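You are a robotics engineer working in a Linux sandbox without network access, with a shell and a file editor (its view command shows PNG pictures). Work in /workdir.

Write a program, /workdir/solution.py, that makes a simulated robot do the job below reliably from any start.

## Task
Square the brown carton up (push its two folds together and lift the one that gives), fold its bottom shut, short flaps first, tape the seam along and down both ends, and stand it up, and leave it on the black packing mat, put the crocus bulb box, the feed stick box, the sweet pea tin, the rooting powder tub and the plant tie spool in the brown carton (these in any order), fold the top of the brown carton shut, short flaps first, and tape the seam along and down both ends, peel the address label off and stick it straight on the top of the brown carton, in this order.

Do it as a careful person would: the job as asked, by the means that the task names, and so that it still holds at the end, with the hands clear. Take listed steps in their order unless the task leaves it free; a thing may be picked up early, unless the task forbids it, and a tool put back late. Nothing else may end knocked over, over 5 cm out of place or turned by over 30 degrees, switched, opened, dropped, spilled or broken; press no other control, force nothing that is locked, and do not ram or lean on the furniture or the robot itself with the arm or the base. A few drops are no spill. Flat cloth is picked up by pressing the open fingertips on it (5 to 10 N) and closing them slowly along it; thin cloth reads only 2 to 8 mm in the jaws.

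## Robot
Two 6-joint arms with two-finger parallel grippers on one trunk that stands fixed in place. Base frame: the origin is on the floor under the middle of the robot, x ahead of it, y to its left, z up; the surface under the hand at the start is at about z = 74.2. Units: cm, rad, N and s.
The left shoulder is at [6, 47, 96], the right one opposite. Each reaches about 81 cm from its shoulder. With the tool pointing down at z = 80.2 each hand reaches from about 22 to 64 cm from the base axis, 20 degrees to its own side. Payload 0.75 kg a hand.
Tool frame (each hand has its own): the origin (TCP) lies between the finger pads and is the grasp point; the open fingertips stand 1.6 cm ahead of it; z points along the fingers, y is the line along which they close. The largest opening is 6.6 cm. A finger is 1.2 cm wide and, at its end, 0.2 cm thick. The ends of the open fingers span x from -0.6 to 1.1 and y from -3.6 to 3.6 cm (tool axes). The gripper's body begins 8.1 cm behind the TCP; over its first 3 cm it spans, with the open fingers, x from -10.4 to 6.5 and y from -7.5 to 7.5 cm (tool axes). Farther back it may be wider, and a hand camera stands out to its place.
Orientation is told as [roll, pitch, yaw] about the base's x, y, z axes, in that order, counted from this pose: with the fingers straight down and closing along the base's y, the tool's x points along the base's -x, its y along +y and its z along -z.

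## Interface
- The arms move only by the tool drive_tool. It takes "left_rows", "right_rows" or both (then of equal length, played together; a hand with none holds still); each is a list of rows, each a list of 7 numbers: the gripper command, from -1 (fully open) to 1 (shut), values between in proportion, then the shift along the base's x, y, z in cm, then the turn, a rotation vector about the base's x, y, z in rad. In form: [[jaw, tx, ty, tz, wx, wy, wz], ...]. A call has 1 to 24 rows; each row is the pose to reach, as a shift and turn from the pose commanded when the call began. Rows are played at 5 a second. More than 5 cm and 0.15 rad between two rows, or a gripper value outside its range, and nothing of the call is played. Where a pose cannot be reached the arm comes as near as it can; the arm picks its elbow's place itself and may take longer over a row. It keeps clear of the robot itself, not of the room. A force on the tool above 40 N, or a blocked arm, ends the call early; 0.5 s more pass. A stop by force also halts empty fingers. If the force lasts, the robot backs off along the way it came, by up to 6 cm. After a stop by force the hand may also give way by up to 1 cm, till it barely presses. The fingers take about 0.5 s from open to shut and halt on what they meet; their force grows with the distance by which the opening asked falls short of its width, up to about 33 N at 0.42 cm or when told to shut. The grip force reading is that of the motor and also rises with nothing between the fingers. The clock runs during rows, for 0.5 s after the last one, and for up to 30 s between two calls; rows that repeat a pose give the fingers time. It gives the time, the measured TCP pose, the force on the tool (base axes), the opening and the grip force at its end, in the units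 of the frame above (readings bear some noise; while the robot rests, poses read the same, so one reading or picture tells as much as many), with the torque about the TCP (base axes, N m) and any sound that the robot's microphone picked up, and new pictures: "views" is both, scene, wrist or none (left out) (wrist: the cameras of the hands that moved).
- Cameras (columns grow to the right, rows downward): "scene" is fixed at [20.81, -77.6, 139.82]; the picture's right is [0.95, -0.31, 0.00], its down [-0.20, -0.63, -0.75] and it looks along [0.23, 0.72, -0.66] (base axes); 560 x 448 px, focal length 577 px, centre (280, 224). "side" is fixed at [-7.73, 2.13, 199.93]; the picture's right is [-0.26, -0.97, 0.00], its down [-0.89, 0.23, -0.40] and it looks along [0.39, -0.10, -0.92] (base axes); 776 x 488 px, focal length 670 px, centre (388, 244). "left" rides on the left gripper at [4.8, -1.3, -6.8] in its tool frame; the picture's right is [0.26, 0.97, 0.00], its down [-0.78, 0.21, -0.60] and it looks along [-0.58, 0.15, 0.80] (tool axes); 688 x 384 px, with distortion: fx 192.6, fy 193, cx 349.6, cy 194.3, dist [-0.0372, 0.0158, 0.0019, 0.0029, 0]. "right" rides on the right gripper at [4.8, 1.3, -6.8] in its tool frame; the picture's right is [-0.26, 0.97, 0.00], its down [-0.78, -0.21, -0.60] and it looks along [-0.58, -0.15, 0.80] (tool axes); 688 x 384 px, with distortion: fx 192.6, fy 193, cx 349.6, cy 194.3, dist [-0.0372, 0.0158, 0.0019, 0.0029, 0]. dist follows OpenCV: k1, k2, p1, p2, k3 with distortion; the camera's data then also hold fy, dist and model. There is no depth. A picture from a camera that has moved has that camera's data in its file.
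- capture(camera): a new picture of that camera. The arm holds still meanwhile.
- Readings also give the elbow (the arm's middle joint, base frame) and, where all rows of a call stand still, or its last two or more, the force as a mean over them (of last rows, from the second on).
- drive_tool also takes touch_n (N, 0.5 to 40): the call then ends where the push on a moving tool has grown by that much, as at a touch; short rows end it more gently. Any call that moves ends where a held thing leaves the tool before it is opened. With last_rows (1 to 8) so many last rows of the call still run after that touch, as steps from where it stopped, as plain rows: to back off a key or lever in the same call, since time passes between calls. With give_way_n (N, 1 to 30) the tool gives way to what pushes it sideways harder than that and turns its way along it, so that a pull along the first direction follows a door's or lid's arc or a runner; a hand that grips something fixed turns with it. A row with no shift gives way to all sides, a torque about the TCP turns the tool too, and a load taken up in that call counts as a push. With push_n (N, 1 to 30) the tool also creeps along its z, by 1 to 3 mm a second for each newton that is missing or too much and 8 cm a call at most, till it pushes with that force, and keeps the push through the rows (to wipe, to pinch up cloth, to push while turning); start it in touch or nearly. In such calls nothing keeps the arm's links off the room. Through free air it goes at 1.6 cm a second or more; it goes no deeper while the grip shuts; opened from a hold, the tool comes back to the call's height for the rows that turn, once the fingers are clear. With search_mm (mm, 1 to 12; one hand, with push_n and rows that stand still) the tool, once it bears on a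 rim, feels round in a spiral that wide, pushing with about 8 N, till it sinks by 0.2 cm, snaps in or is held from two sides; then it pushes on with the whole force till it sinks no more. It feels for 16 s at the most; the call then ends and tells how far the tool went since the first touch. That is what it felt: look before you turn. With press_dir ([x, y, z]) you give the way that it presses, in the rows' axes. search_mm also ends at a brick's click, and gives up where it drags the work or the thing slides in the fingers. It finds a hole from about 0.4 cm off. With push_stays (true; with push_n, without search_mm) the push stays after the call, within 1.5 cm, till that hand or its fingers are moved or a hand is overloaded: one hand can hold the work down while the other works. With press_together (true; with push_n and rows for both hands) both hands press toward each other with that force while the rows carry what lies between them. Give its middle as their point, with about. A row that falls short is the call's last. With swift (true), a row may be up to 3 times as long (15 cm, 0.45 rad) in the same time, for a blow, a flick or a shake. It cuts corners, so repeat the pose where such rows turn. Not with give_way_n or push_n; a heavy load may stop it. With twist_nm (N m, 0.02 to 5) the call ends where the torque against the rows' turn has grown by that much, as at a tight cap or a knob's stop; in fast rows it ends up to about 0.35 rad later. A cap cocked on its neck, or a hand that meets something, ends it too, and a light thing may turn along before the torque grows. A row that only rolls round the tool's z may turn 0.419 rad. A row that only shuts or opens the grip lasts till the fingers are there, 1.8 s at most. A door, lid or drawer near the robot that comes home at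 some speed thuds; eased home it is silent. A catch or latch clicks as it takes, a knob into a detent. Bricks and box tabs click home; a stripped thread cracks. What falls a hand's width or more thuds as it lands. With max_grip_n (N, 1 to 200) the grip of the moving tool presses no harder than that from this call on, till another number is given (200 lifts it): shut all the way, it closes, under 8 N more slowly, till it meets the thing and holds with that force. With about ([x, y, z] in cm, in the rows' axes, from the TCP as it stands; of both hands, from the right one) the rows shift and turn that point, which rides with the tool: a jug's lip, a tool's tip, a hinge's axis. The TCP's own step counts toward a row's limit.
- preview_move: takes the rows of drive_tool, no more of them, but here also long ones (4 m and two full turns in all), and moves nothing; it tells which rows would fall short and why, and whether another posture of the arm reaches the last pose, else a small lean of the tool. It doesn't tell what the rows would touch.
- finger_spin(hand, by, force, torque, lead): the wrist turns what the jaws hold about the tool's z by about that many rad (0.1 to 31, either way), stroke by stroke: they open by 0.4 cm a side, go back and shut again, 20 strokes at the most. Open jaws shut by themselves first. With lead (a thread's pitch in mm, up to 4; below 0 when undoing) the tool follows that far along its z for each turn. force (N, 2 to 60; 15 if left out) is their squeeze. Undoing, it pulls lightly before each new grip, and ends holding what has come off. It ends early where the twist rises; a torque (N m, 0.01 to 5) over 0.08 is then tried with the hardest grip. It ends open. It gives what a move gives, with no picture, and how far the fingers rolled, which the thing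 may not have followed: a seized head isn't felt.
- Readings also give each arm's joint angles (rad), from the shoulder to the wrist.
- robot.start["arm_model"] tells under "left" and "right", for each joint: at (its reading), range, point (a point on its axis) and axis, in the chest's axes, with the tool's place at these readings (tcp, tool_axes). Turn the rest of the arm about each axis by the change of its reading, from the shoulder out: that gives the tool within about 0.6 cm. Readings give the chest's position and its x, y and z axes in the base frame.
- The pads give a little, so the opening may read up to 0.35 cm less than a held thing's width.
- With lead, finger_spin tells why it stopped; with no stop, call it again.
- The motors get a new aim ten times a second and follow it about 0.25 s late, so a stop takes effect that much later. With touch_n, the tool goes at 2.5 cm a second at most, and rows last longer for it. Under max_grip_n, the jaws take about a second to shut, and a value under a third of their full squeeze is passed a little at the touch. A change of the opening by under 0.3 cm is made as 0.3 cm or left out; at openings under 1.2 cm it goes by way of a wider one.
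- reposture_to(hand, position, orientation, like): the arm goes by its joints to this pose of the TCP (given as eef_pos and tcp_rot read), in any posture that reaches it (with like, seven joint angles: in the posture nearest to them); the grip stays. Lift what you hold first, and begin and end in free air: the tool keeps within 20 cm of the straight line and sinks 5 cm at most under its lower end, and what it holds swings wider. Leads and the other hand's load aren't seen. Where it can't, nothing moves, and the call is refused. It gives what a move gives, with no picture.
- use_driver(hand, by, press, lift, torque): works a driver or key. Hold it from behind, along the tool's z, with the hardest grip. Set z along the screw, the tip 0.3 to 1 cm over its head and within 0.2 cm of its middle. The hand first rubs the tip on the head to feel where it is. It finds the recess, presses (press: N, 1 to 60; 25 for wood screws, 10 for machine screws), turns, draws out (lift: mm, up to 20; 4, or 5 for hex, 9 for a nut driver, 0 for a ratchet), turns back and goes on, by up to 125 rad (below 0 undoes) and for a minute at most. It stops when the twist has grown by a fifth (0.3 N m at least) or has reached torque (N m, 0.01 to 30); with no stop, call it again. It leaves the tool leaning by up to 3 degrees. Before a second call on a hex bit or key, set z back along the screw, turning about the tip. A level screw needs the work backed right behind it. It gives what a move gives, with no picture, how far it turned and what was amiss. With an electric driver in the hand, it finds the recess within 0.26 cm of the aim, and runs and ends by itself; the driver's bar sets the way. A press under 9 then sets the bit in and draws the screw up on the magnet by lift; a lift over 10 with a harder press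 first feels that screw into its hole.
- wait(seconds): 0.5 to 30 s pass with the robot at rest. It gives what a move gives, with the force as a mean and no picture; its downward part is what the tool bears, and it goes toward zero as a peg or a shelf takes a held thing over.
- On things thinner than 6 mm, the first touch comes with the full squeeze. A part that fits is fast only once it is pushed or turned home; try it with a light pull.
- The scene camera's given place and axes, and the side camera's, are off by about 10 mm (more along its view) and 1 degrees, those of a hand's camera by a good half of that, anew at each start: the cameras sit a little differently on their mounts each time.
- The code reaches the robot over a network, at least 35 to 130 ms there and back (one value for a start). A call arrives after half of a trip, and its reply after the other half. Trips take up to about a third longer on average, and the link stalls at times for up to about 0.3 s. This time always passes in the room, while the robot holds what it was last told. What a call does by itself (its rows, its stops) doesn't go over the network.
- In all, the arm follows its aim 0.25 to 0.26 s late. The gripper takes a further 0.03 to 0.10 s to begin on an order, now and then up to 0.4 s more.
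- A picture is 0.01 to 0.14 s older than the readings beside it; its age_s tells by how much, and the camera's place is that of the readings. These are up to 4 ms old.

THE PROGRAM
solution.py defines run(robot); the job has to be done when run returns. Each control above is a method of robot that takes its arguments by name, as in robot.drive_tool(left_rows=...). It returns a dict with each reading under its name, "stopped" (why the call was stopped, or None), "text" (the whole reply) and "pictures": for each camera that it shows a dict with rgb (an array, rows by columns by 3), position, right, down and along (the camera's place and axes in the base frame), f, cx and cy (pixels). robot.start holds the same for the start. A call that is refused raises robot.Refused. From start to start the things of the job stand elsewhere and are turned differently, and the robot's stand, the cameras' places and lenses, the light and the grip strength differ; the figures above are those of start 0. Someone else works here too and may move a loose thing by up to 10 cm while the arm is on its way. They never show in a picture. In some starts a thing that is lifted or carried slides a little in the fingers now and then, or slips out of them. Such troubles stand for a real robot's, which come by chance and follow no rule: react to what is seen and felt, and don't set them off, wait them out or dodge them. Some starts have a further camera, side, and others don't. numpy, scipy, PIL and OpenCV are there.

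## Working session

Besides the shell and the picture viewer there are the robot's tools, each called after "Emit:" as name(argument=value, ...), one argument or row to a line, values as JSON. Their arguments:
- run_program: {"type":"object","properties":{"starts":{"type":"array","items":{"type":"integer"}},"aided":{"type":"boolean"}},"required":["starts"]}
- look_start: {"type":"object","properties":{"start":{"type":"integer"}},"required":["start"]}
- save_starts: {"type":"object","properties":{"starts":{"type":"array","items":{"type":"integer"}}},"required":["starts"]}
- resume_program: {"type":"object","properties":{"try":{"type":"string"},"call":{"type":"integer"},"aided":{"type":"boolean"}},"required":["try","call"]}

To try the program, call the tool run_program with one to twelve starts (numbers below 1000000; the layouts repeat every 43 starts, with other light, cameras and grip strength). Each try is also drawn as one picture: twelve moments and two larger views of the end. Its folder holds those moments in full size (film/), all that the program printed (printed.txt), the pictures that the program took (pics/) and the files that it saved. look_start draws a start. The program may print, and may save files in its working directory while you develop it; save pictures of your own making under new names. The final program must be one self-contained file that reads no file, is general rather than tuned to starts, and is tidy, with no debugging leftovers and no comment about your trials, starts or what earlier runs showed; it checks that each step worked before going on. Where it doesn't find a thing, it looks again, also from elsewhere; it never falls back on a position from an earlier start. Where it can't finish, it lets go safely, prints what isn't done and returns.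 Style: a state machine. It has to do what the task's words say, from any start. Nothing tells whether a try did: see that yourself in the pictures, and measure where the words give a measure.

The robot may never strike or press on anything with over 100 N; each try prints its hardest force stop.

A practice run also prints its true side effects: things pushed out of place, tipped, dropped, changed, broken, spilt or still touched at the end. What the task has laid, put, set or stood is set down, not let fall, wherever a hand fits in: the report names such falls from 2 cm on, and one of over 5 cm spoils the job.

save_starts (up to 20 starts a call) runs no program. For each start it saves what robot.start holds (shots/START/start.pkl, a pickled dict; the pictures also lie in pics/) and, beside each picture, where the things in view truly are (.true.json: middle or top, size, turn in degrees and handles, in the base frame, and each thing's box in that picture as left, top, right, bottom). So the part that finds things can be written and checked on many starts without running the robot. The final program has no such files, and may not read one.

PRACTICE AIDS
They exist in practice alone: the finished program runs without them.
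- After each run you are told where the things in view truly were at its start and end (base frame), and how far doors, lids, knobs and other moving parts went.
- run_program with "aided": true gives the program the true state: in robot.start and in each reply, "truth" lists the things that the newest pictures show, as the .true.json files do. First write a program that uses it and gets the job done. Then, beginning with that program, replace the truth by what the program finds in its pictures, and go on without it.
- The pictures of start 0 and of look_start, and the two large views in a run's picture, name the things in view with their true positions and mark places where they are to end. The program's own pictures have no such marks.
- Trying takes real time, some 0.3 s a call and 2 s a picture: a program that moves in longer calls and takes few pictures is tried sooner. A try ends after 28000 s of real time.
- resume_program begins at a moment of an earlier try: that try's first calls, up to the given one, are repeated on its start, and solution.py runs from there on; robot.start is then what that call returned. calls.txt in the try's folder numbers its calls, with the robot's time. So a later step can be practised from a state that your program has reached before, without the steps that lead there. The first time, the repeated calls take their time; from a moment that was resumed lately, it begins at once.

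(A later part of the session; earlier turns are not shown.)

```bash
cd /workdir; cat src/20_arms.py
```

```text
# ---------------------------------------------------------------------------- arm control

STIFFNESS = vec(86, 265, 227, 70, 75, 15)                   # of the joints, N m / rad
FRICTION = {'left': vec(.0051, .0098, .0083, .0025, .0022, .006),       # by which they trail, rad
            'right': vec(.0062, .0062, .0098, .0025, .0022, .003)}
SAG = {'left': vec(.007, .002, .009, .001), 'right': vec(.0005, -.0005, .006, .0027)}
SOFTNESS = vec(1, 1, 1, 3.3, 3, 3)
ROW_SHIFT, ROW_TURN, ROWS = 4.9, 0.147, 24


class Arm:
    """One arm: where it truly is, where it should be, and the command that brings it there.

    The joints read wrongly by `offset`, sag, and trail by friction. All poses here are true ones;
    only `aim`, the pose last commanded, is in the robot's own terms.
    """

    def __init__(self, side, reply):
        self.side = side
        self.offset = np.zeros(6)
        self.bias = np.zeros(6)         # what is left of the trailing, learned in free air
        self.drift = np.zeros(6)        # the way each joint last went, -1 to 1
        self.force = ZERO               # asked of the tool, at `point`
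        self.empty_hand()
        self.read(reply)
        self.opening = self.width
        self.restart((self.p, self.tool))

    def empty_hand(self):
        self.point, self.load, self.carried = TIP, (0.0, ZERO), np.zeros((0, 4))

    def read(self, reply):
        def reading(name):
            return np.array(reply[self.side + '_' + name], float)
        tool = Rotation.from_euler('xyz', reading('tcp_rot')).as_matrix() @ DOWN
        coarse = np.delete(reading('joint angles'), 2)
        fine = inverse(self.side, reading('eef_pos'), tool, coarse)
        self.q = self.offset + (fine if fine is not None and norm(fine - coarse) < 0.05 else coarse)
        self.p, self.tool = forward(self.side, self.q)
        self.width, self.grip = float(reading('gripper_width')), float(reading('gripper_force'))
        self.push = norm(reading('contact_force'))

    def restart(self, aim):
        """Go on from where the arm stands, with a command that is only roughly known."""
        self.aim, self.unsure = aim, True
        self.goal, self.goal_q, self.force = (self.p, self.tool), self.q.copy(), ZERO
        self.drift = np.zeros(6)

    def correct(self, change):
        """Take in a new estimate of the joints' offsets."""
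        self.offset, self.q, self.goal_q = self.offset + change, self.q + change, self.goal_q + change
        self.p, self.tool = forward(self.side, self.q)
        self.goal = forward(self.side, self.goal_q)

    def learn(self):
        """Put down to the model whatever the arm, resting in free air, is off its goal."""
        error = self.q - self.goal_q
        if self.unsure:
            self.aim = forward(self.side, inverse(self.side, *self.aim, self.q) + error)
        else:
            self.bias = self.bias + error
        self.goal_q, self.unsure = self.q.copy(), False

    @property
    def bend(self):
        return np.sign(self.goal_q[4])

    def at(self, point=TIP):
        return self.p + self.tool @ point

    def wanted(self, point=TIP):
        return self.goal[0] + self.goal[1] @ point

    def sag(self, q):
        p, tool, axes, places = chain(self.side, q)
        masses = np.array([places[2], places[3], places[3] + 10 * tool[:, 2],
                           places[3] + 10 * tool[:, 0], p + tool @ self.load[1]])
        levers = (np.cross(masses[:, None] - places, -Z) * axes).sum(2) / 30
        levers[0, 2:] = levers[1, 3:] = 0
        return SOFTNESS * (np.r_[SAG[self.side], self.load[0]] @ levers)

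    def line(self, *stops, step=3.0, point=TIP, opening=None):
        """Rows (opening, TCP, axes, force) that lead `point` of the tool straight through the stops.

        A stop is (place, axes, force); what is None or left out stays as it was.
        """
        opening = self.opening if opening is None else opening
        old, rows = (self.wanted(point), self.goal[1], self.force), []
        for stop in stops:
            new = [was if now is None else now for was, now in zip(old, (*stop, None, None))]
            turn = norm(rotvec_of(new[1] @ old[1].T))
            count = int(max((norm(new[0] - old[0]) + turn * norm(point)) / step, turn / 0.1,
                            norm(new[2] - old[2]) / 4) - 1e-6) + 1
            for share in np.arange(1, count + 1) / count:
                place, tool = between(old, new, share)
                rows.append((opening, place - tool @ point, tool, old[2] + (new[2] - old[2]) * share))
            old = new
        return rows

    def commands(self, rows):
        """For each row the pose to command, and the arm's state after it."""
        q, drift, bias, result = self.goal_q, self.drift, self.bias, []
        for opening, p, tool, force in rows:
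            last, q = q, inverse(self.side, p, tool, q)
            if q is None or margin(q - self.offset) < 0:
                raise Unreachable('the %s arm cannot reach %s' % (self.side, p.round()))
            drift = np.clip(drift + (q - last) / 0.0015, -1, 1)
            bias = bias * np.exp(-norm(q - last) / 1.2)
            press = jacobian(self.side, q, self.point)[:3].T @ force / 100 / STIFFNESS
            aim = forward(self.side, q - self.offset - bias - self.sag(q) + FRICTION[self.side] * drift + press)
            result.append(dict(aim=aim, opening=opening, goal=(p, tool), goal_q=q, drift=drift, bias=bias,
                               force=force))
        return result


class Robot:
    """The two arms, moved in true coordinates."""

    def __init__(self, link):
        self.link = link
        self.left, self.right = self.arms = [Arm(side, link.start) for side in SIGN]
        self.room = {}                  # obstacles by name
        self.sounds = ''

    def other(self, arm):
        return self.left if arm is self.right else self.right

    def call(self, control, **arguments):
        reply = getattr(self.link, control)(**arguments)
        if 'left_eef_pos' in reply:
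            for arm in self.arms:
                arm.read(reply)
        self.sounds += str(reply.get('heard') or '')
        return reply

    def play(self, paths, free=()):
        """Play rows on one or both arms. `free` names those that end in free air. False if stopped."""
        length = max(map(len, paths.values()))
        plans = [arm.commands(rows + rows[-1:] * (length - len(rows))) for arm, rows in paths.items()]
        steps, last = [], [arm.aim for arm in paths]
        for states in zip(*plans):
            count = 1 + int(max(max(norm(state['aim'][0] - was[0]) / ROW_SHIFT,
                                    norm(rotvec_of(state['aim'][1] @ was[1].T)) / ROW_TURN)
                                for state, was in zip(states, last)))
            steps += [[dict(state, aim=between(was, state['aim'], k / count)) for state, was in zip(states, last)]
                      for k in range(1, count + 1)]
            last = [state['aim'] for state in states]
        for first in range(0, len(steps), ROWS):
            batch = dict(zip(paths, zip(*steps[first:first + ROWS])))
            reply = self.call('drive_tool', **{arm.side + '_rows': [
                [self.jaw(state['opening']), *(state['aim'][0] - arm.aim[0]).tolist(),
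                 *rotvec_of(state['aim'][1] @ arm.aim[1].T).tolist()] for state in states]
                for arm, states in batch.items()})
            for arm, states in batch.items():
                vars(arm).update(states[-1])
            if reply['stopped'] or any('out of reach' in key for key in reply):
                for arm in paths:
                    arm.restart(forward(arm.side, arm.q - arm.offset))
                return False
        for arm in free:
            arm.learn()
        return True

    @staticmethod
    def jaw(opening):
        return float(np.clip(1 - 2 * opening / FULL_WIDTH, -1, 1))

    def move(self, arm, *stops, touching=False, **options):
        """Lead one hand through the stops; see Arm.line."""
        return self.play({arm: arm.line(*stops, **options)}, free=() if touching else [arm])

    def move_both(self, stops, touching=False, **options):
        """Lead both hands through their stops, which the function `stops` gives for an arm."""
        return self.play({arm: arm.line(*stops(arm), **options) for arm in self.arms},
                         free=() if touching else self.arms)

    def shift(self, arm, way, point=TIP, **options):
        return self.move(arm, (arm.wanted(point) + way,), point=point, **options)

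    def settle(self, *arms, point=TIP, within=0.12, times=2):
        """Correct what the arms, in free air, are still off their goals."""
        for _ in range(times):
            off = [arm for arm in arms if norm(arm.at(point) - arm.wanted(point)) > within]
            if off:
                self.play({arm: [(arm.opening, *arm.goal, arm.force)] for arm in off}, free=off)

    def set_opening(self, arm, opening, rows=1):
        arm.opening = opening
        self.call('drive_tool', **{arm.side + '_rows': [[self.jaw(opening), 0, 0, 0, 0, 0, 0]] * rows})

    def wait(self, seconds):
        self.call('wait', seconds=seconds)

    def reposture(self, arm, p, tool, bend):
        """Swing the arm by its joints to a pose, with the wrist bent the given way."""
        q = posture(arm.side, p, tool, bend)
        if q is None:
            raise Unreachable('the %s arm cannot reach %s' % (arm.side, p.round()))
        q = q - arm.offset
        aim = forward(arm.side, q)
        self.call('reposture_to', hand=arm.side, position=aim[0].tolist(), like=np.insert(q, 2, 0).tolist(),
                  orientation=Rotation.from_matrix(aim[1] @ DOWN).as_euler('xyz').tolist())
        arm.bias = np.zeros(6)
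        arm.restart(aim)

    def planner(self, arm, opening, other_q=None, skip=(), bulk=None):
        other = self.other(arm)
        other_q = other.goal_q if other_q is None else other_q
        return Planner(arm.side, np.vstack([hand_balls(opening), arm.carried if bulk is None else bulk]),
                       [solid for name, solid in self.room.items() if name not in skip],
                       arm_balls(other.side, other_q, np.vstack([hand_balls(other.width), other.carried])))

    def travel(self, goals, point=TIP, skip=(), speed=1.0, gap=2.0):
        """Bring hands to {arm: (place, axes, opening)} round all obstacles, together where that is safe."""
        paths, balls, ends = {}, [], {}
        for arm, (place, tool, opening) in goals.items():
            ends[arm] = posture(arm.side, place - tool @ point, tool, arm.bend)
            if ends[arm] is None:
                raise Unreachable('the %s arm cannot reach %s' % (arm.side, place.round()))
            planner = self.planner(arm, max(arm.width, opening), ends.get(self.other(arm)), skip)
            way = timed(arm.side, planner.route(arm.goal_q, ends[arm], gap), speed)
            paths[arm] = [(opening, *forward(arm.side, q), ZERO) for q in way]
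            balls.append([arm_balls(arm.side, q, planner.hand) for q in way])
        together = False
        if len(balls) == 2:
            gaps = [ball_gap(*(b[min(k, len(b) - 1)] for b in balls)) for k in range(max(map(len, balls)))]
            together = min(gaps) > min(4, gaps[0] - 0.2, gaps[-1] - 0.2)
        for part in [paths] if together else [{arm: rows} for arm, rows in paths.items()]:
            if not self.play(part, free=part):
                raise Failed('an arm was stopped on its way')
```

```bash
cd /workdir; cat src/30_routes.py; cat src/40_cameras.py
```

```text
# ---------------------------------------------------------------------------- routes

BODY_BALLS = np.array([[x, y, -9.8, 1.8] for x in (-2, 2) for y in (-5.9, -3, 0, 3, 5.9)]
                      + [[-5.3, 0, -11.5, 2.6], [-8, 1, -11, 2.6], [-8, -1, -11, 2.6], [4.6, 0, -8.6, 2.1],
                         [0, 0, -13, 3.2], [0, 0, -16.5, 3.2], [0, 0, -20, 3.6]])
FINGER_BALLS = np.array([[0, .2, 1, .7], [-.1, .55, -.8, 1.1], [-.3, 1, -3.2, 1.7], [-.5, 1.4, -6.2, 2.2]])


class Solid:
    """An upright box or cylinder to keep clear of."""

    def __init__(self, centre, size, yaw=0.0, round=False):
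        self.centre, self.half, self.axes, self.round = vec(*centre), vec(*size) / 2, about(Z, yaw), round

    def distance(self, points):
        p = np.abs((points - self.centre) @ self.axes)
        d = p - self.half
        if self.round:
            d = np.stack([np.hypot(p[..., 0], p[..., 1]) - self.half[0], d[..., 2]], -1)
        return np.linalg.norm(np.maximum(d, 0), axis=-1) + np.minimum(d.max(-1), 0)


def hand_balls(opening):
    """Balls (x, y, z, radius) that cover the hand, in tool axes."""
    finger = FINGER_BALLS + [0, opening / 2, 0, 0]
    return np.vstack([finger, finger * [1, -1, 1, 1], BODY_BALLS])


def arm_balls(side, q, hand):
    """Balls that cover the hand and the arm at joint angles q."""
    p, tool, _, (shoulder, _, elbow, wrist, _, _) = chain(side, q)
    shares = np.linspace(0, 1, 7)[1:, None]
    links = np.vstack([wrist + (elbow - wrist) * shares, elbow + (shoulder - elbow) * shares[:4]])
    return np.vstack([np.c_[p + hand[:, :3] @ tool.T, hand[:, 3]], np.c_[links, np.full(len(links), 3.6)]])


def ball_gap(a, b):
    """The least distance between the balls a, or each set of them, and the balls b."""
    return (np.linalg.norm(a[..., None, :3] - b[:, :3], axis=-1) - a[..., 3:] - b[:, 3]).min((-2, -1))


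class Planner:
    """Finds a way for one arm between solids and past the other arm."""

    def __init__(self, side, hand, solids, other_arm):
        self.side, self.hand, self.solids, self.other_arm = side, hand, solids, other_arm
        self.need = 0.0

    def clearance(self, way):
        """For each posture, its distance from each solid and, last, from the other arm."""
        balls = np.array([arm_balls(self.side, q, self.hand) for q in way])
        gaps = [(solid.distance(balls[..., :3]) - balls[..., 3]).min(1) for solid in self.solids]
        return np.array(gaps + [ball_gap(balls, self.other_arm) - 1.0]).T

    def is_clear(self, way):
        return way is not None and (self.clearance(way) > self.need).all()

    def straight(self, start, end):
        a, b, way = forward(self.side, start), forward(self.side, end), [start]
        count = int(max(norm(b[0] - a[0]) / 2, norm(rotvec_of(b[1] @ a[1].T)) / 0.08)) + 1
        for share in np.arange(1, count + 1) / count:
            q = inverse(self.side, *between(a, b, share), way[-1])
            if margin(q) < 0.06 or q[4] * np.sign(start[4]) < 0.2 or np.abs(q - way[-1]).max() > 0.25:
                return None
            way.append(q)
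        return np.array(way) if np.abs(way[-1] - end).max() < 0.01 else None

    def leg(self, start, end):
        """A clear way that is straight for the hand or else for the joints, or None."""
        way = self.straight(start, end)
        if self.is_clear(way):
            return way
        way = np.linspace(start, end, int(np.abs((end - start) * [1, 1, 1, .5, .6, .4]).max() / 0.05) + 2)
        return way if self.is_clear(way) else None

    def route(self, start, end, gap):
        """Postures from start to end; where no single leg does, two trees are grown toward each other."""
        self.need = np.minimum(gap, self.clearance([start, end]).min(0) - 0.15)
        way = self.leg(start, end)
        if way is not None:
            return way
        rng, trees, found = np.random.default_rng(0), [[start[None]], [end[None]]], []
        for attempt in range(800):
            tree, other = trees[attempt % 2], trees[1 - attempt % 2]
            stem = tree[rng.integers(len(tree))]
            share = rng.uniform(0, 0.6) * (rng.random() < 0.7)
            p, tool = forward(self.side, stem[-1] + share * (other[0][0] - stem[-1]))
            q = posture(self.side, p + (rng.normal(size=3) + 0.8 * Z) * rng.uniform(2, 9),
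                        rotation(rng.normal(size=3) * 0.15) @ tool, np.sign(start[4]))
            twig = self.leg(stem[-1], q) if q is not None and self.is_clear([q]) else None
            if twig is None:
                continue
            tree.append(np.vstack([stem, twig[1:]]))
            for far in (other[0], min(other, key=lambda branch: norm(branch[-1] - q))):
                bridge = self.leg(q, far[-1])
                if bridge is not None:
                    way = np.vstack([tree[-1], bridge[1:], far[-2::-1]])
                    found.append(way[::-1] if attempt % 2 else way)
                    break
            if len(found) >= 4:
                break
        if not found:
            raise Unreachable('no way for the %s arm' % self.side)
        way = min(found, key=len)
        for _ in range(12):
            i, j = sorted(rng.integers(len(way), size=2))
            cut = self.leg(way[i], way[j]) if j > i + 3 else None
            if cut is not None and len(cut) <= j - i:
                way = np.vstack([way[:i], cut, way[j + 1:]])
        return way


def timed(side, way, speed):
    """Space the postures of a way one row apart, with a gentle start and end."""
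    poses = [forward(side, q) for q in way]
    times = np.r_[0, np.cumsum([max(norm(b[0] - a[0]) / 4.0, norm(rotvec_of(b[1] @ a[1].T)) / 0.125,
                                    np.abs(change).max() / 0.16) / speed
                                for a, b, change in zip(poses, poses[1:], np.diff(way, axis=0))])]
    pace = np.r_[0.5, np.ones(int(times[-1])), 0.6, 0.25]
    return [vec(*(np.interp(t, times, way[:, joint]) for joint in range(6)))
            for t in np.cumsum(pace) / pace.sum() * times[-1]]


# ---------------------------------------------------------------------------- cameras

TABLE_Z, MAT_Z = 74.0, 74.2
FINGER_HULL = np.array([[x, y, z] for xs, ys, z in (((-.75, .75), (-.1, .4), 1.75), ((-4.5, 2.9), (-.1, 4), -8.1))
                        for x in xs for y in ys])


class View:
    """A picture without distortion, the camera that took it, and the part that the robot hides."""

    def __init__(self, name, picture, arms):
        self.name = name
        self.matrix = np.array([[picture['f'], 0, picture['cx'] - 0.5],
                                [0, picture.get('fy', picture['f']), picture['cy'] - 0.5], [0, 0, 1]])
        distortion = np.array(picture.get('dist', np.zeros(5)), float)
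        self.rgb = cv2.undistort(np.ascontiguousarray(picture['rgb']), self.matrix, distortion)
        self.size = self.rgb.shape[:2]
        self.inside = cv2.undistort(np.full(self.size, 255, np.uint8), self.matrix, distortion) == 255
        self.arms = {arm.side: (arm.q - arm.offset, arm.width) for arm in arms}
        self.place = self.axes = self.open = self.gains = self.colours = None

    def homogeneous(self, points):
        return (points - self.place) @ (self.axes @ self.matrix.T)

    def pixels(self, points):
        h = self.homogeneous(points)
        return h[..., :2] / np.maximum(h[..., 2:], 1e-3)

    def own_rays(self, pixels):
        rays = np.concatenate([pixels, np.ones(pixels.shape[:-1] + (1,))], -1) @ np.linalg.inv(self.matrix).T
        return rays / np.linalg.norm(rays, axis=-1, keepdims=True)

    def on_level(self, pixels, z):
        """Where the pixels' rays meet the height z; far away if they don't."""
        rays = self.own_rays(pixels) @ self.axes.T
        return self.place + rays * ((z - self.place[2]) / np.minimum(rays[..., 2:], -1e-3))

    def sample(self, image, points):
        """The image's values at those of the points that are in open view, and which these are."""
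        u, v = self.pixels(points).round().astype(int).T
        seen = (u >= 0) & (v >= 0) & (u < self.size[1]) & (v < self.size[0]) & (self.homogeneous(points)[:, 2] > 1)
        seen[seen] = self.open[v[seen], u[seen]]
        return image[v[seen], u[seen]], seen

    def cover(self, mask, corners):
        """Set the mask where the convex hull of the corners shows."""
        shares = np.linspace(0, 1, 12)[:, None, None, None]
        points = (corners[:, None] * shares + corners * (1 - shares)).reshape(-1, 3)
        points = points[self.homogeneous(points)[:, 2] > 0.4]
        if len(points):
            cv2.fillConvexPoly(mask, cv2.convexHull(self.pixels(points).round().astype(np.int32)), 1)

    def mask_robot(self, offsets):
        hidden = np.zeros(self.size, np.uint8)
        for side, (reading, width) in self.arms.items():
            q = reading + offsets[side]
            p, tool, _, (shoulder, _, elbow, wrist, _, _) = chain(side, q)
            for way in (1, -1):
                self.cover(hidden, p + ((FINGER_HULL + Y * width / 2) * [1, way, 1]) @ tool.T)
            if side != self.name:
                for x, y, z in (((-4, 4), 7.8, (-8, -12)), ((-10.8, 7), 3.8, (-7.5, -14)), ((3, 7), 3.8, (-6, -9))):
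                    self.cover(hidden, p + np.array([[a, b, c] for a in x for b in (-y, y) for c in z]) @ tool.T)
                cube = np.vstack([np.eye(3), -np.eye(3), CUBE * 1.15])
                for a, b, radius in ((p - 15 * tool[:, 2], wrist, 4.6), (wrist, elbow, 5.2), (elbow, shoulder, 7)):
                    self.cover(hidden, np.vstack([a + radius * cube, b + radius * cube]))
        self.open = self.inside & (cv2.dilate(hidden, np.ones((5, 5))) == 0)


CUBE = np.array([[x, y, z] for x in (-.5, .5) for y in (-.5, .5) for z in (-.5, .5)])


class Eyes:
    """Takes pictures and knows where the cameras truly are."""

    def __init__(self, robot):
        self.robot = robot
        self.mounts = {}                # a hand's camera in tool axes, a fixed one in the base frame
        for name, picture in robot.link.start['pictures'].items():
            place = vec(*picture['position'])
            axes = frame(picture['along'], vec(*picture['right']))
            for arm in robot.arms:
                if arm.side == name:
                    place, axes = (place - arm.p) @ arm.tool, arm.tool.T @ axes
            self.mounts[name] = (place, axes)
        self.fixed = [name for name in self.mounts if name not in SIGN]

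    def look(self, *names):
        views = [View(name, self.robot.call('capture', camera=name)['pictures'][name], self.robot.arms)
                 for name in names]
        for view in views:
            self.put(view)
            view.mask_robot(self.offsets())
        return views

    def offsets(self):
        return {arm.side: arm.offset for arm in self.robot.arms}

    def put(self, view):
        """Place the view's camera. Returns how it shifts and turns with its mount and joints."""
        view.place, view.axes = place, axes = self.mounts[view.name]
        if view.name not in SIGN:
            return np.eye(6)
        q = view.arms[view.name][0] + self.offsets()[view.name]
        p, tool = forward(view.name, q)
        view.place, view.axes = p + tool @ place, tool @ axes
        return np.hstack([np.kron(np.eye(2), tool), jacobian(view.name, q, place)])

    def calibrate(self, views):
        """Adjust joint offsets and camera mounts till the views agree on their common features.

        Returns for each camera how many of its features then agree.
        """
        view_of, point_of, rays = feature_tracks(views)
        spread = {name: [0.5] * 3 + [0.008] * 3 + [0.04] * 6 if name in SIGN else [1.2] * 3 + [0.02] * 3
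                  for name in self.mounts}
        ends = np.cumsum([len(values) for values in spread.values()])
        span = {name: slice(end - len(spread[name]), end) for name, end in zip(spread, ends)}
        prior = 1 / np.concatenate(list(spread.values())) ** 2
        total, points = np.zeros(len(prior)), None
        for turn in range(24):
            links = np.zeros((len(views), 6, len(prior)))
            for link, view in zip(links, views):
                link[:, span[view.name]] = self.put(view)
            places = np.array([view.place for view in views])[view_of]
            seen = np.einsum('kij,kj->ki', np.array([view.axes for view in views])[view_of], rays)
            focal = np.array([view.matrix[0, 0] for view in views])[view_of]
            if points is None:
                points = triangulate(point_of, places, seen)
            change, points, errors = bundle_step(points, point_of, places, seen, focal, links[view_of],
                                                 prior, total, tolerance=max(0.6, 14 * 0.75 ** turn))
            total += change
            for name, (place, axes) in self.mounts.items():
                own = change[span[name]]
                self.mounts[name] = (place + own[:3], rotation(own[3:6]) @ axes)
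            for arm in self.robot.arms:
                arm.correct(change[span[arm.side]][6:])
        for view in views:
            self.put(view)
            view.mask_robot(self.offsets())
        names = np.array([view.name for view in views])[view_of]
        return {name: int(((names == name) & (errors < 1.5)).sum()) for name in self.mounts}


def features(view):
    """Rays and descriptors of the picture's SIFT features."""
    grey = cv2.createCLAHE(2.0, (4, 4)).apply(cv2.cvtColor(view.rgb, cv2.COLOR_RGB2GRAY))
    mask = cv2.erode(view.open.astype(np.uint8), np.ones((7, 7)))
    keys, descriptors = cv2.SIFT_create(0, 4, 0.025, 12, 1.3, enable_precise_upscale=True).detectAndCompute(grey, mask)
    best = np.argsort([-key.response for key in keys])[:1600]
    descriptors = np.sqrt(descriptors[best] / descriptors[best].sum(1, keepdims=True))
    return view.own_rays(np.array([keys[k].pt for k in best])), descriptors


def matches(a, b, rays_a, descriptors_a, rays_b, descriptors_b):
    """Pairs of features that look alike and fit the geometry of the two views."""
    base = unit(b.place - a.place)
    seen_a, seen_b = (rays_a @ a.axes.T).astype(np.float32), (rays_b @ b.axes.T).astype(np.float32)
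    normals = np.cross(base, seen_a).astype(np.float32)
    normals /= np.linalg.norm(normals, axis=1, keepdims=True)
    distance = 2 - 2 * descriptors_a @ descriptors_b.T
    distance[(np.abs(normals @ seen_b.T) > 0.13) | ((seen_a @ base)[:, None] < seen_b @ base - 0.13)] = 4
    i, j = np.arange(len(distance)), distance.argmin(1)
    mutual, best = distance.argmin(0)[j] == i, distance[i, j]
    distance[i, j] = 4
    good = mutual & (best < 0.68 * distance.min(1)) & (best < 0.3)
    i, j = i[good], j[good]
    if len(i) < 12:
        return []
    _, fits = cv2.findEssentialMat(rays_a[i, :2] / rays_a[i, 2:], rays_b[j, :2] / rays_b[j, 2:], np.eye(3),
                                   cv2.RANSAC, 0.99, 0.006, 100)
    return [] if fits is None or fits.sum() < 10 else list(zip(i[fits[:, 0] > 0], j[fits[:, 0] > 0]))


def feature_tracks(views):
    """For each sighting of a feature that several views share: the view, the feature and the ray."""
    found, track_of = [features(view) for view in views], {}
    for a, first in enumerate(views):
        for b, second in enumerate(views[:a]):
            if norm(first.place - second.place) > 1:
                for i, j in matches(first, second, *found[a], *found[b]):
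                    joined = track_of.get((a, i), {(a, i)}) | track_of.get((b, j), {(b, j)})
                    track_of.update(dict.fromkeys(joined, joined))
    tracks = [sorted(track) for key, track in track_of.items()
              if key == min(track) and len({view for view, _ in track}) == len(track)]
    if not tracks:
        raise Failed('the pictures have nothing in common')
    sightings = [(view, k, found[view][0][i]) for k, track in enumerate(tracks) for view, i in track]
    return [np.array(column) for column in zip(*sightings)]


def sum_by(index, values):
    total = np.zeros((index.max() + 1,) + values.shape[1:])
    np.add.at(total, index, values)
    return total


def triangulate(point_of, places, rays):
    across = np.eye(3) - rays[:, :, None] * rays[:, None]
    return np.linalg.solve(sum_by(point_of, across + 5e-4 * np.eye(3)),
                           sum_by(point_of, across @ places[..., None] + 5e-4 * (places + 40 * rays)[..., None]))[..., 0]


def bundle_step(points, point_of, places, rays, focal, links, prior, total, tolerance):
    """One robust Gauss-Newton step of a bundle adjustment; points near the table are drawn onto it."""
    way = points[point_of] - places
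    distance = np.linalg.norm(way, axis=1)
    way /= distance[:, None]
    misfit = (way - rays) * focal[:, None]
    errors = np.linalg.norm(misfit, axis=1)
    root = 1 / np.hypot(tolerance, errors)
    by_point = (np.eye(3) - way[:, :, None] * way[:, None]) * (root * focal / distance)[:, None, None]
    by_turn = np.cross(np.eye(3), rays[:, None]) * (root * focal)[:, None, None]
    by_model = np.concatenate([-by_point, by_turn], 2) @ links
    misfit *= root[:, None]
    height = points[:, 2] - TABLE_Z
    on_table = 0.3 / ((0.3 * tolerance) ** 2 + height ** 2) * (np.abs(height) < tolerance)
    inverses = np.linalg.inv(sum_by(point_of, by_point @ by_point) + 2e-3 * np.eye(3)
                             + on_table[:, None, None] * np.outer(Z, Z))
    pull = sum_by(point_of, by_point @ misfit[..., None])[..., 0] + (on_table * height)[:, None] * Z
    coupling = sum_by(point_of, by_point @ by_model)
    reduced = (inverses @ coupling).reshape(-1, len(prior))
    by_model = by_model.reshape(-1, len(prior))
    change = -np.linalg.solve(by_model.T @ by_model - coupling.reshape(-1, len(prior)).T @ reduced + np.diag(prior),
                              by_model.T @ misfit.ravel() - reduced.T @ pull.ravel() + prior * total)
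    return change, points - (inverses @ (pull + coupling @ change)[..., None])[..., 0], errors
```

```bash
cd /workdir; cat src/50_vision.py src/60_things.py dev2/s1.py; cat tools/vw.py tools/base.py tools/dry2.py
```

```text
# ---------------------------------------------------------------------------- vision

COLOURS = {
    'table': [(123, 137, 110), (150, 166, 135), (100, 112, 92), (72, 84, 66), (168, 174, 148)],
    'twine': [(78, 117, 69), (50, 76, 40), (94, 145, 85)],
    'dark': [(90, 94, 98), (60, 60, 62), (28, 28, 28), (138, 144, 152), (115, 114, 114), (70, 76, 90)],
    'pale': [(238, 242, 240), (212, 226, 238), (192, 190, 180), (160, 158, 150), (222, 220, 208)],
    'card': [(239, 209, 162), (207, 179, 139), (243, 236, 190), (220, 208, 171), (175, 142, 105),
             (140, 112, 80), (105, 83, 60), (205, 165, 118), (72, 56, 40)],
    'tape': [(205, 146, 65), (229, 168, 88), (164, 112, 50), (238, 187, 108), (120, 80, 34)],
    'yellow': [(130, 115, 48), (179, 159, 62), (235, 222, 105), (235, 234, 152), (210, 195, 85)],
    'red': [(200, 78, 71), (235, 95, 84), (220, 114, 110), (229, 143, 142), (150, 60, 52)],
    'purple': [(143, 116, 185), (162, 126, 214), (99, 78, 133), (74, 56, 100), (197, 176, 226)],
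    'blue': [(93, 134, 206), (59, 88, 141), (141, 174, 224), (50, 75, 118)],
}
LEVELS = 48


def colour_table():
    """For each of LEVELS^3 colours, how likely it is each of the named ones."""
    def lab(rgb):
        return cv2.cvtColor(np.float32(rgb)[None] / 255, cv2.COLOR_RGB2Lab)[0] * np.float32([0.5, 1, 1])
    steps = (np.arange(LEVELS) + 0.5) * 256 / LEVELS
    grid = lab(np.stack(np.meshgrid(steps, steps, steps, indexing='ij'), -1).reshape(-1, 3))
    distances = np.array([np.linalg.norm(grid[:, None] - lab(samples), axis=2).min(1) for samples in COLOURS.values()])
    odds = np.exp((distances.min(0) - distances) / 1.5)
    return dict(zip(COLOURS, odds / odds.sum(0)))


LIKELY = colour_table()


def colour_cast(views):
    """Gains that give the table, the greenest large thing in one camera's views, its usual hue."""
    grid = np.stack(np.meshgrid(np.arange(28, 60.0), np.arange(-50, 45.0), [TABLE_Z]), -1).reshape(-1, 3)
    colours = np.vstack([view.sample(cv2.blur(view.rgb, (5, 5)), grid)[0] for view in views]) + 1.0
    colours = colours[(colours[:, 1] > 70) & (colours[:, 1] < 190)]
    if len(colours) < 50:
        return np.ones(3)
    green = np.log(colours) @ [-0.5, 1, -0.5]
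    gains = COLOURS['table'][0] / np.median(colours[green > np.quantile(green, 0.6)], 0)
    return gains / gains[1]


def evidence(view, palette):
    """For each pixel how well it fits the palette {colour: -1 to 1}; colours not named count -1."""
    if view.colours is None:
        levels = np.minimum(cv2.GaussianBlur(view.rgb, (0, 0), 0.7) * (view.gains * LEVELS / 256), LEVELS - 1)
        view.colours = levels.astype(int) @ [LEVELS ** 2, LEVELS, 1]
    return sum(LIKELY[name] * palette.get(name, -1) for name in COLOURS)[view.colours]


class Silhouettes:
    """Sums one view's evidence over outlines, for many candidate poses at a time, in square cm."""

    def __init__(self, view, palette, ignore=()):
        self.view = view
        rays = view.own_rays(np.stack(np.meshgrid(*map(np.arange, view.size[::-1])), -1))
        world = rays @ view.axes.T
        before_wall = world[..., 0] * (view.place[2] - TABLE_Z) < -world[..., 2] * (BACK_WALL - view.place[0])
        hidden = np.zeros(view.size, np.uint8)
        for corners in ignore:
            view.cover(hidden, corners)
        weight = rays[..., 2] ** 3 / view.matrix[0, 0] ** 2 * (view.open & before_wall & (hidden == 0))
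        self.sums = [np.pad(np.cumsum(image, 1), ((0, 0), (1, 1))) for image in (weight * evidence(view, palette), weight)]

    def __call__(self, faces, rows_wanted, layers=1):
        """faces: candidates x faces x 4 corners x 3. Gives the evidence and, if asked, the area in view."""
        height, width = self.view.size
        corners = self.view.homogeneous(faces)
        top, bottom = 0, height
        if corners[..., 2].min() > 0.5:
            v = corners[..., 1] / corners[..., 2]
            top, bottom = int(np.clip(v.min(), 0, height)), int(np.clip(v.max() + 1, 0, height))
        stride = max(1, (bottom - top) // rows_wanted)
        rows = np.arange(top + stride // 2, bottom, stride)
        lines = np.cross(corners, np.roll(corners, -1, 2))
        lines *= np.sign((lines[:, :, :1] * corners[:, :, 2:3]).sum(-1, keepdims=True))
        a, b, c = np.moveaxis(lines, (3, 2), (0, 1))[:, :, :, None]
        a = np.where(np.abs(a) < 1e-6, 1e-6, a)
        cuts = np.float32(-b / a) * np.float32(rows)[:, None] + np.float32(0.5 - c / a)
        starts = np.where(a > 0, cuts, 0).max(0).clip(0, width)
        ends = np.sort(np.where(a < 0, cuts, width).min(0).clip(starts, width))
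        starts = np.sort(starts)
        starts[..., 1:] = np.maximum(starts[..., 1:], ends[..., :-1])
        limits = np.stack([ends, starts])
        index = limits.astype(int)
        share, index = limits - index, index + rows[:, None] * (width + 2)
        scale = stride * ((faces.mean((1, 2)) - self.view.place) ** 2).sum(1)
        totals = [(sums.take(index) * (1 - share) + sums.take(index + 1) * share).sum((2, 3)) for sums in self.sums[:layers]]
        return np.array([(total[0] - total[1]) * scale for total in totals])


BACK_WALL = 82.0


def fit(views, palettes, shapes, guess, spread, ignore=(), rounds=16):
    """Fit a model's outlines to the views by the cross-entropy method.

    shapes(candidates) gives the faces of each part of the model; palettes has the parts' colours.
    Returns the best candidate, each part's mean evidence there, and each part's area in view.
    """
    parts = [[Silhouettes(view, palette, ignore) for view in views] for palette in palettes]
    guess, spread, rng = vec(*guess), vec(*spread), np.random.default_rng(0)
    count = 16 + 8 * len(guess)
    weights = np.log(count // 4 + 0.5) - np.log(np.arange(count // 4) + 1)
    weights /= weights.sum()
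    mean, scatter = np.zeros(len(guess)), np.eye(len(guess))
    for turn in range(rounds):
        noise = rng.normal(size=(count * (3 if turn == 0 else 1) // 2, len(guess))) @ np.linalg.cholesky(scatter).T
        tries = mean + np.vstack([noise, -noise])
        scores = sum(judge(faces, 30 + 8 * turn)[0] for judges, faces in zip(parts, shapes(guess + tries * spread))
                     for judge in judges) - 0.15 * (tries ** 2).sum(1)
        steps = tries[np.argsort(-scores)[:len(weights)]] - mean
        mean, scatter = mean + weights @ steps, 0.3 * scatter + 0.7 * (steps.T * weights) @ steps
    best = guess + mean * spread
    sums = np.array([sum(judge(faces, 200, 2)[:, 0] for judge in judges) for judges, faces in zip(parts, shapes(best[None]))])
    return best, sums[:, 0] / (sums[:, 1] + 1), sums[:, 1]


def likely_places(views, palettes, heights, size, box, count, ignore=()):
    """The places in box (x0, x1, y0, y1) round which, seen from above, most of the colours show."""
    xs, ys = np.arange(box[0], box[1], 0.5), np.arange(box[2], box[3], 0.5)
    score = 0
    for palette, z in zip(palettes, heights):
        grid = np.stack(np.meshgrid(xs, ys, [z], indexing='ij'), -1).reshape(-1, 3)
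        total, seen = np.zeros(len(grid)), np.full(len(grid), 0.5)
        for view in views:
            values, visible = view.sample(evidence(view, palette), grid)
            total[visible] += values + 1
            seen[visible] += 1
        score = score + np.log(cv2.GaussianBlur((total / seen).reshape(len(xs), -1), (0, 0), size / 1.5) + 0.02)
    places = []
    for _ in range(count):
        i, j = np.unravel_index(score.argmax(), score.shape)
        places.append(vec(xs[i], ys[j]))
        score[np.hypot(xs[:, None] - xs[i], ys - ys[j]) < size] = -np.inf
    return places


def block(x, y, z):
    """The six faces of a box with the given ranges."""
    ring = ((0, 0), (0, 1), (1, 1), (1, 0))
    return np.array([[(x[k], y[i], z[j]) for i, j in ring] for k in (0, 1)]
                    + [[(x[i], y[k], z[j]) for i, j in ring] for k in (0, 1)]
                    + [[(x[i], y[j], z[k]) for i, j in ring] for k in (0, 1)], float)


def drum(radius, z, sides=8):
    """Faces that cover an upright cylinder with the range z."""
    rim = np.array([azimuth(360 * k / sides) for k in range(sides)]) * radius * (1 + 1.6 / sides ** 2)
    half = sides // 2
    return np.array([rim[[k, k + 1, -k - 2, -k - 1]] + height * Z for k in range(half - 1) for height in z]
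                    + [rim[[k, k + half, k + half, k]] + np.outer(np.repeat(z, 2), Z) for k in range(half)])


def posed(faces, poses):
    """Faces (one set, or one for each pose) turned and shifted by poses (x, y, yaw, ...)."""
    x, y, yaw = (poses[:, k, None, None] for k in range(3))
    u, v, w = np.moveaxis(faces, -1, 0)
    return np.stack([x + cos(yaw) * u - sin(yaw) * v, y + sin(yaw) * u + cos(yaw) * v, w + 0 * x], -1)


# ---------------------------------------------------------------------------- the things

CARD = dict(card=1, tape=1, yellow=0)
TABLE_AREA = (22, 72, -62, 48)          # x and y ranges within which things are looked for


class Thing:
    """A rigid thing: parts (palette, faces) in its own axes, and the pose (x, y, yaw) it was last seen at."""

    def __init__(self, name, size, parts, period=180.0, middle=(0, 0), least=0.3):
        self.name, self.size, self.period, self.middle, self.least = name, vec(*size), period, vec(*middle, 0), least
        self.palettes, self.faces = zip(*parts)
        self.pose, self.base = None, TABLE_Z

    @property
    def centre(self):
        return vec(*self.pose[:2], self.base + self.size[2] / 2) + about(Z, self.pose[2]) @ self.middle

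    def shapes(self, poses):
        return [posed(faces + self.base * Z, poses) for faces in self.faces]

    def solid(self):
        return Solid(self.centre, self.size, self.pose[2], round=not self.period)

    def corners(self, spare=0.0):
        return self.centre + (CUBE * (self.size + 2 * spare)) @ about(Z, self.pose[2]).T

    def refine(self, views, guess, spread, **options):
        """The pose near the guess that fits best, and how well: above 1 if it is the thing."""
        pose, match, area = fit(views, self.palettes, self.shapes, guess, spread, **options)
        return pose, min(match.min() / self.least, area.max() / (0.4 * self.size[0] * self.size[1]))

    def find(self, views, box=TABLE_AREA, ignore=()):
        """Look for the thing anywhere in the box; True if it is seen."""
        heights = [self.base + faces[..., 2].max() for faces in self.faces]
        best = (None, 0.0)
        for place in likely_places(views, self.palettes, heights, min(self.size[:2]), box, 3, ignore):
            for yaw in np.arange(0, self.period or 1, 90):
                guess = (*(place - (about(Z, yaw) @ self.middle)[:2]), yaw)
                trial = self.refine(views, guess, (1.5, 1.5, 35 if self.period else 1), ignore=ignore, rounds=8)
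                best = max(best, trial, key=lambda result: result[1])
            if best[1] > 1.3:
                break
        return best[1] > 0.5 and self.track(views, best[0], 0.5, ignore)

    def track(self, views, guess=None, spread=1.0, ignore=()):
        """Look for the thing near a guess, by default where it was; True if it is seen there."""
        pose, quality = self.refine(views, self.pose if guess is None else guess,
                                    (spread, spread, 8 * spread), ignore=ignore)
        if quality > 1:
            self.pose = vec(*pose[:2], wrap(pose[2], self.period) if self.period else 0)
        return quality > 1


def printed_box(name, colour, size):
    faces = block((-size[0] / 2, size[0] / 2), (-size[1] / 2, size[1] / 2), (0, size[2]))
    return Thing(name, size, [({colour: 1, 'pale': 0.3, 'dark': 0}, faces)], least=0.25)


def goods():
    """What goes into the carton, in the order of packing."""
    return [printed_box('feed stick box', 'yellow', (10, 4.5, 2.4)),
            printed_box('crocus bulb box', 'purple', (9, 5.5, 4)),
            printed_box('sweet pea tin', 'blue', (7.5, 5, 2.2)),
            Thing('rooting powder tub', (4.4, 4.4, 4), [(dict(red=1), drum(2.2, (3.2, 4)))], period=0),
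            Thing('plant tie spool', (4.5, 4.5, 4), [(dict(card=1), drum(2.25, (3.7, 4))),
                                                     (dict(twine=1, card=0.3), drum(2.0, (0.3, 3.7)))], period=0, least=0.2)]


def tape_gun():
    """The gun lies on its side; its origin is the roller and its handle points along -x."""
    red = np.concatenate([block((-29.2, -16.3), (2.55, 4.55), (1.5, 4.45)), drum(3.6, (5.3, 5.5), 12) + [-10.3, 6.35, 0]])
    return Thing('tape gun', (31, 14, 5.6), [(dict(red=1), red)], period=360, middle=(-14, 5), least=0.6)


def flat_carton():
    faces = np.concatenate([block((-12.55, 12.55), (-18.2, 18.2), (0.2, 1.1))[[2, 3, 5]],
                            block((-5, 5), (-18.6, 18.6), (0.2, 1.1))[[2, 3, 5]], block((-12.55, 12.55), (-18.2, 18.2), (0.2, 1.1))[:2]])
    return Thing('carton', (25, 37, 1.3), [(CARD, faces)], least=0.7)


def packing_mat():
    return Thing('mat', (30, 44, 0.2), [(dict(dark=1, card=0.3), block((-15, 15), (-22, 22), (0, 0.2))[5:])], least=0.3)


def address_label():
    return Thing('label', (11.4, 7.6, 7.5), [(dict(pale=1, dark=-0.6), block((-5.7, 5.7), (-3.8, 3.8), (0, 7.5))[5:])], least=0.5)


SURVEY = [(34, 16, 100, 0, 0, 0), (25, 11, 106, -15, -20, 55), (24, 15, 94, -35, 15, 55), (33, 38, 98, -35, 25, 50),
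          (30, 30, 104, 0, -15, 0), (32, 35, 108, 20, -25, -60), (34, 17, 93, 35, 20, -55), (28, 42, 102, 0, 0, -25)]
def survey_pose(side,v):
    x,y,z,roll,pitch,yaw=v; s=-SIGN[side]
    return vec(x,s*(y+3)-3,z),about(Z,s*yaw)@about(X,s*roll)@about(Y,pitch)@DOWN
def run(link):
    import pickle,time
    np.set_printoptions(suppress=True,linewidth=200,precision=2)
    robot=Robot(link); eyes=Eyes(robot)
    robot.room=dict(things=Solid((60,0,74),(200,300,20)),planter=Solid((60,36,124),(30,46,52)),back=Solid((80,0,85),(46,90,40)),pole=Solid((-8,0,120),(10,10,90)))
    for arm in robot.arms:
        p=arm.p+Z
        robot.reposture(arm,p,DOWN,1); a=arm.p-p
        robot.move(arm,(arm.wanted()+Z,)); print(arm.side,a,arm.at()-arm.wanted())
    views=[]
    for v in SURVEY:
        robot.travel({arm:(*survey_pose(arm.side,v),FULL_WIDTH) for arm in robot.arms},point=ZERO)
        views+=eyes.look('left','right')
    views+=eyes.look(*eyes.fixed)
    pickle.dump(([vars(v) for v in views],eyes.mounts,link.start.get('truth')),open('views.pkl','wb'))
    t=time.time(); print(eyes.calibrate(views),time.time()-t,[np.degrees(a.offset) for a in robot.arms],robot.call('wait',seconds=0.5)['clock'])
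exec(open('/workdir/tools/base.py').read())
class FakeArm:
    def __init__(s,side): s.side=side; s.offset=np.zeros(6)
    def correct(s,c): s.offset=s.offset+c
class FakeRobot:
    def __init__(s): s.arms=[FakeArm(x) for x in SIGN]
def mkview(d):
    v=View.__new__(View); vars(v).update(d); return v
def load_survey(run):
    vs,mounts,truth=pickle.load(open(run+'/views.pkl','rb')); e=Eyes.__new__(Eyes); e.robot=FakeRobot(); e.mounts=dict(mounts); e.fixed=[n for n in mounts if n not in SIGN]
    return e,[mkview(d) for d in vs]
def truth_of(st):
    T={}
    for f in glob.glob('/workdir/shots/%d/pics/*.true.json'%(st%43)):
        for t in json.load(open(f))['things']: T[t['name']]=t
    return T
def poly(im,v,P,col=(0,0,255),sc=1):
    P=np.array(P,float); P=np.vstack([P,P[:1]])
    for a,b in zip(P[:-1],P[1:]):
        L=a+(b-a)*np.linspace(0,1,20)[:,None]; L=L[v.homogeneous(L)[:,2]>1]
        if len(L)>1:
            uv=(v.pixels(L)+0.5)*sc-0.5; uv=uv[np.abs(uv).max(1)<3000]
            if len(uv)>1: cv2.polylines(im,[(uv*16).astype(np.int32)],False,col,1,cv2.LINE_AA,4)
def sheet(ims,cols,out,scale=1.0):
    h=max(i.shape[0] for i in ims); w=max(i.shape[1] for i in ims)
    ims=[cv2.copyMakeBorder(i,0,h-i.shape[0],0,w-i.shape[1],0) for i in ims]
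    while len(ims)%cols: ims.append(ims[0]*0)
    im=np.vstack([np.hstack(ims[i:i+cols]) for i in range(0,len(ims),cols)])
    cv2.imwrite(out,cv2.resize(im,None,fx=scale,fy=scale,interpolation=cv2.INTER_AREA))
def shade(v):
    im=v.rgb[:,:,::-1].copy(); im[~v.open]=im[~v.open]*0.7+np.array([60,0,0]); return im

def calibrated(st):
    vs=[mkview(d) for d in pickle.load(open('/workdir/cal/v%d.pkl'%st,'rb'))]
    for n in {v.name for v in vs}:
        g=colour_cast([v for v in vs if v.name==n])
        for v in vs:
            if v.name==n: v.gains=g; v.colours=None
    return vs
SHOW=dict(table=(60,120,60),twine=(0,255,0),dark=(40,40,40),pale=(255,255,255),card=(140,190,230),tape=(0,120,255),yellow=(0,255,255),red=(0,0,255),purple=(255,0,200),blue=(255,120,0))
def classes(v):
    evidence(v,{}); return sum(LIKELY[n][:,None]*np.array(c) for n,c in SHOW.items())[v.colours].astype(np.uint8)
import glob,os,sys,pickle,json,time
for _f in sorted(glob.glob('/workdir/src/*.py')): exec(compile(open(_f).read(),_f,'exec'))
np.set_printoptions(suppress=True,linewidth=200,precision=2)
import sys,pickle,os,importlib.util,numpy as np,json,glob,base64
from scipy.spatial.transform import Rotation
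os.chdir('/workdir/tmp')
spec=importlib.util.spec_from_file_location('sol','/workdir/solution.py'); S=importlib.util.module_from_spec(spec); sys.modules['sol']=S; spec.loader.exec_module(S)
class Rob:
    class Refused(Exception): pass
    def __init__(s,st):
        start=pickle.load(open('/workdir/shots/%d/start.pkl'%st,'rb')); truth={}
        for f in glob.glob('/workdir/shots/%d/pics/*.true.json'%st):
            for t in json.load(open(f))['things']: truth[t['name']]=t
        s.start=dict(start); s.start['truth']=list(truth.values()); s.r={k:v for k,v in s.start.items() if k not in('pictures','arm_model')}; s.r['stopped']=None; s.t=0; s.calls=0; s.pics=0
        s.pose={h:(np.array(start[h+'_eef_pos']),Rotation.from_euler('xyz',start[h+'_tcp_rot']).as_matrix()@S.DOWN) for h in S.SIGN}; s.q={h:np.delete(start[h+'_joint angles'],2) for h in S.SIGN}
    def put(s,h,p,R):
        s.pose[h]=(p,R); s.r[h+'_eef_pos']=p; s.r[h+'_tcp_rot']=Rotation.from_matrix(R@S.DOWN).as_euler('xyz'); s.r[h+'_joint angles']=np.insert(s.q[h],2,0)
    def drive_tool(s,**kw):
        for h in S.SIGN:
            rows=kw.get(h+'_rows')
            if not rows: continue
            p0,R0=s.pose[h]; a=np.zeros(7); assert len(rows)<=24
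            for r in rows:
                r=np.array(r); assert np.linalg.norm(r[1:4]-a[1:4])<=5 and np.linalg.norm(S.rotvec_of(S.rotation(r[4:])@S.rotation(a[4:]).T))<=0.15,('row too long',h,r,a); a=r
                p,R=p0+r[1:4],S.rotation(r[4:])@R0; s.q[h]=S.inverse(h,p,R,s.q[h]); assert s.q[h] is not None,('no ik',h,p)
            s.put(h,p,R); n=len(rows); s.r[h+'_gripper_width']=3.3*(1-r[0])
        s.t+=0.2*n+0.6; s.r['clock']=s.t; s.calls+=1
        return dict(s.r)
    def reposture_to(s,hand,position,orientation,like):
        s.q[hand]=np.delete(like,2); s.put(hand,np.array(position),Rotation.from_euler('xyz',orientation).as_matrix()@S.DOWN); s.t+=4
        return dict(s.r)
    def capture(s,camera):
        r=dict(s.r); r['pictures']={camera:s.start['pictures'][camera]}; s.pics+=1; return r
    def wait(s,seconds): s.t+=seconds; return dict(s.r)
if __name__=='__main__':
    for st in sys.argv[1:] or [21]:
        r=Rob(int(st)); S.run(r); print(st,'t=%.0f'%r.t)
```

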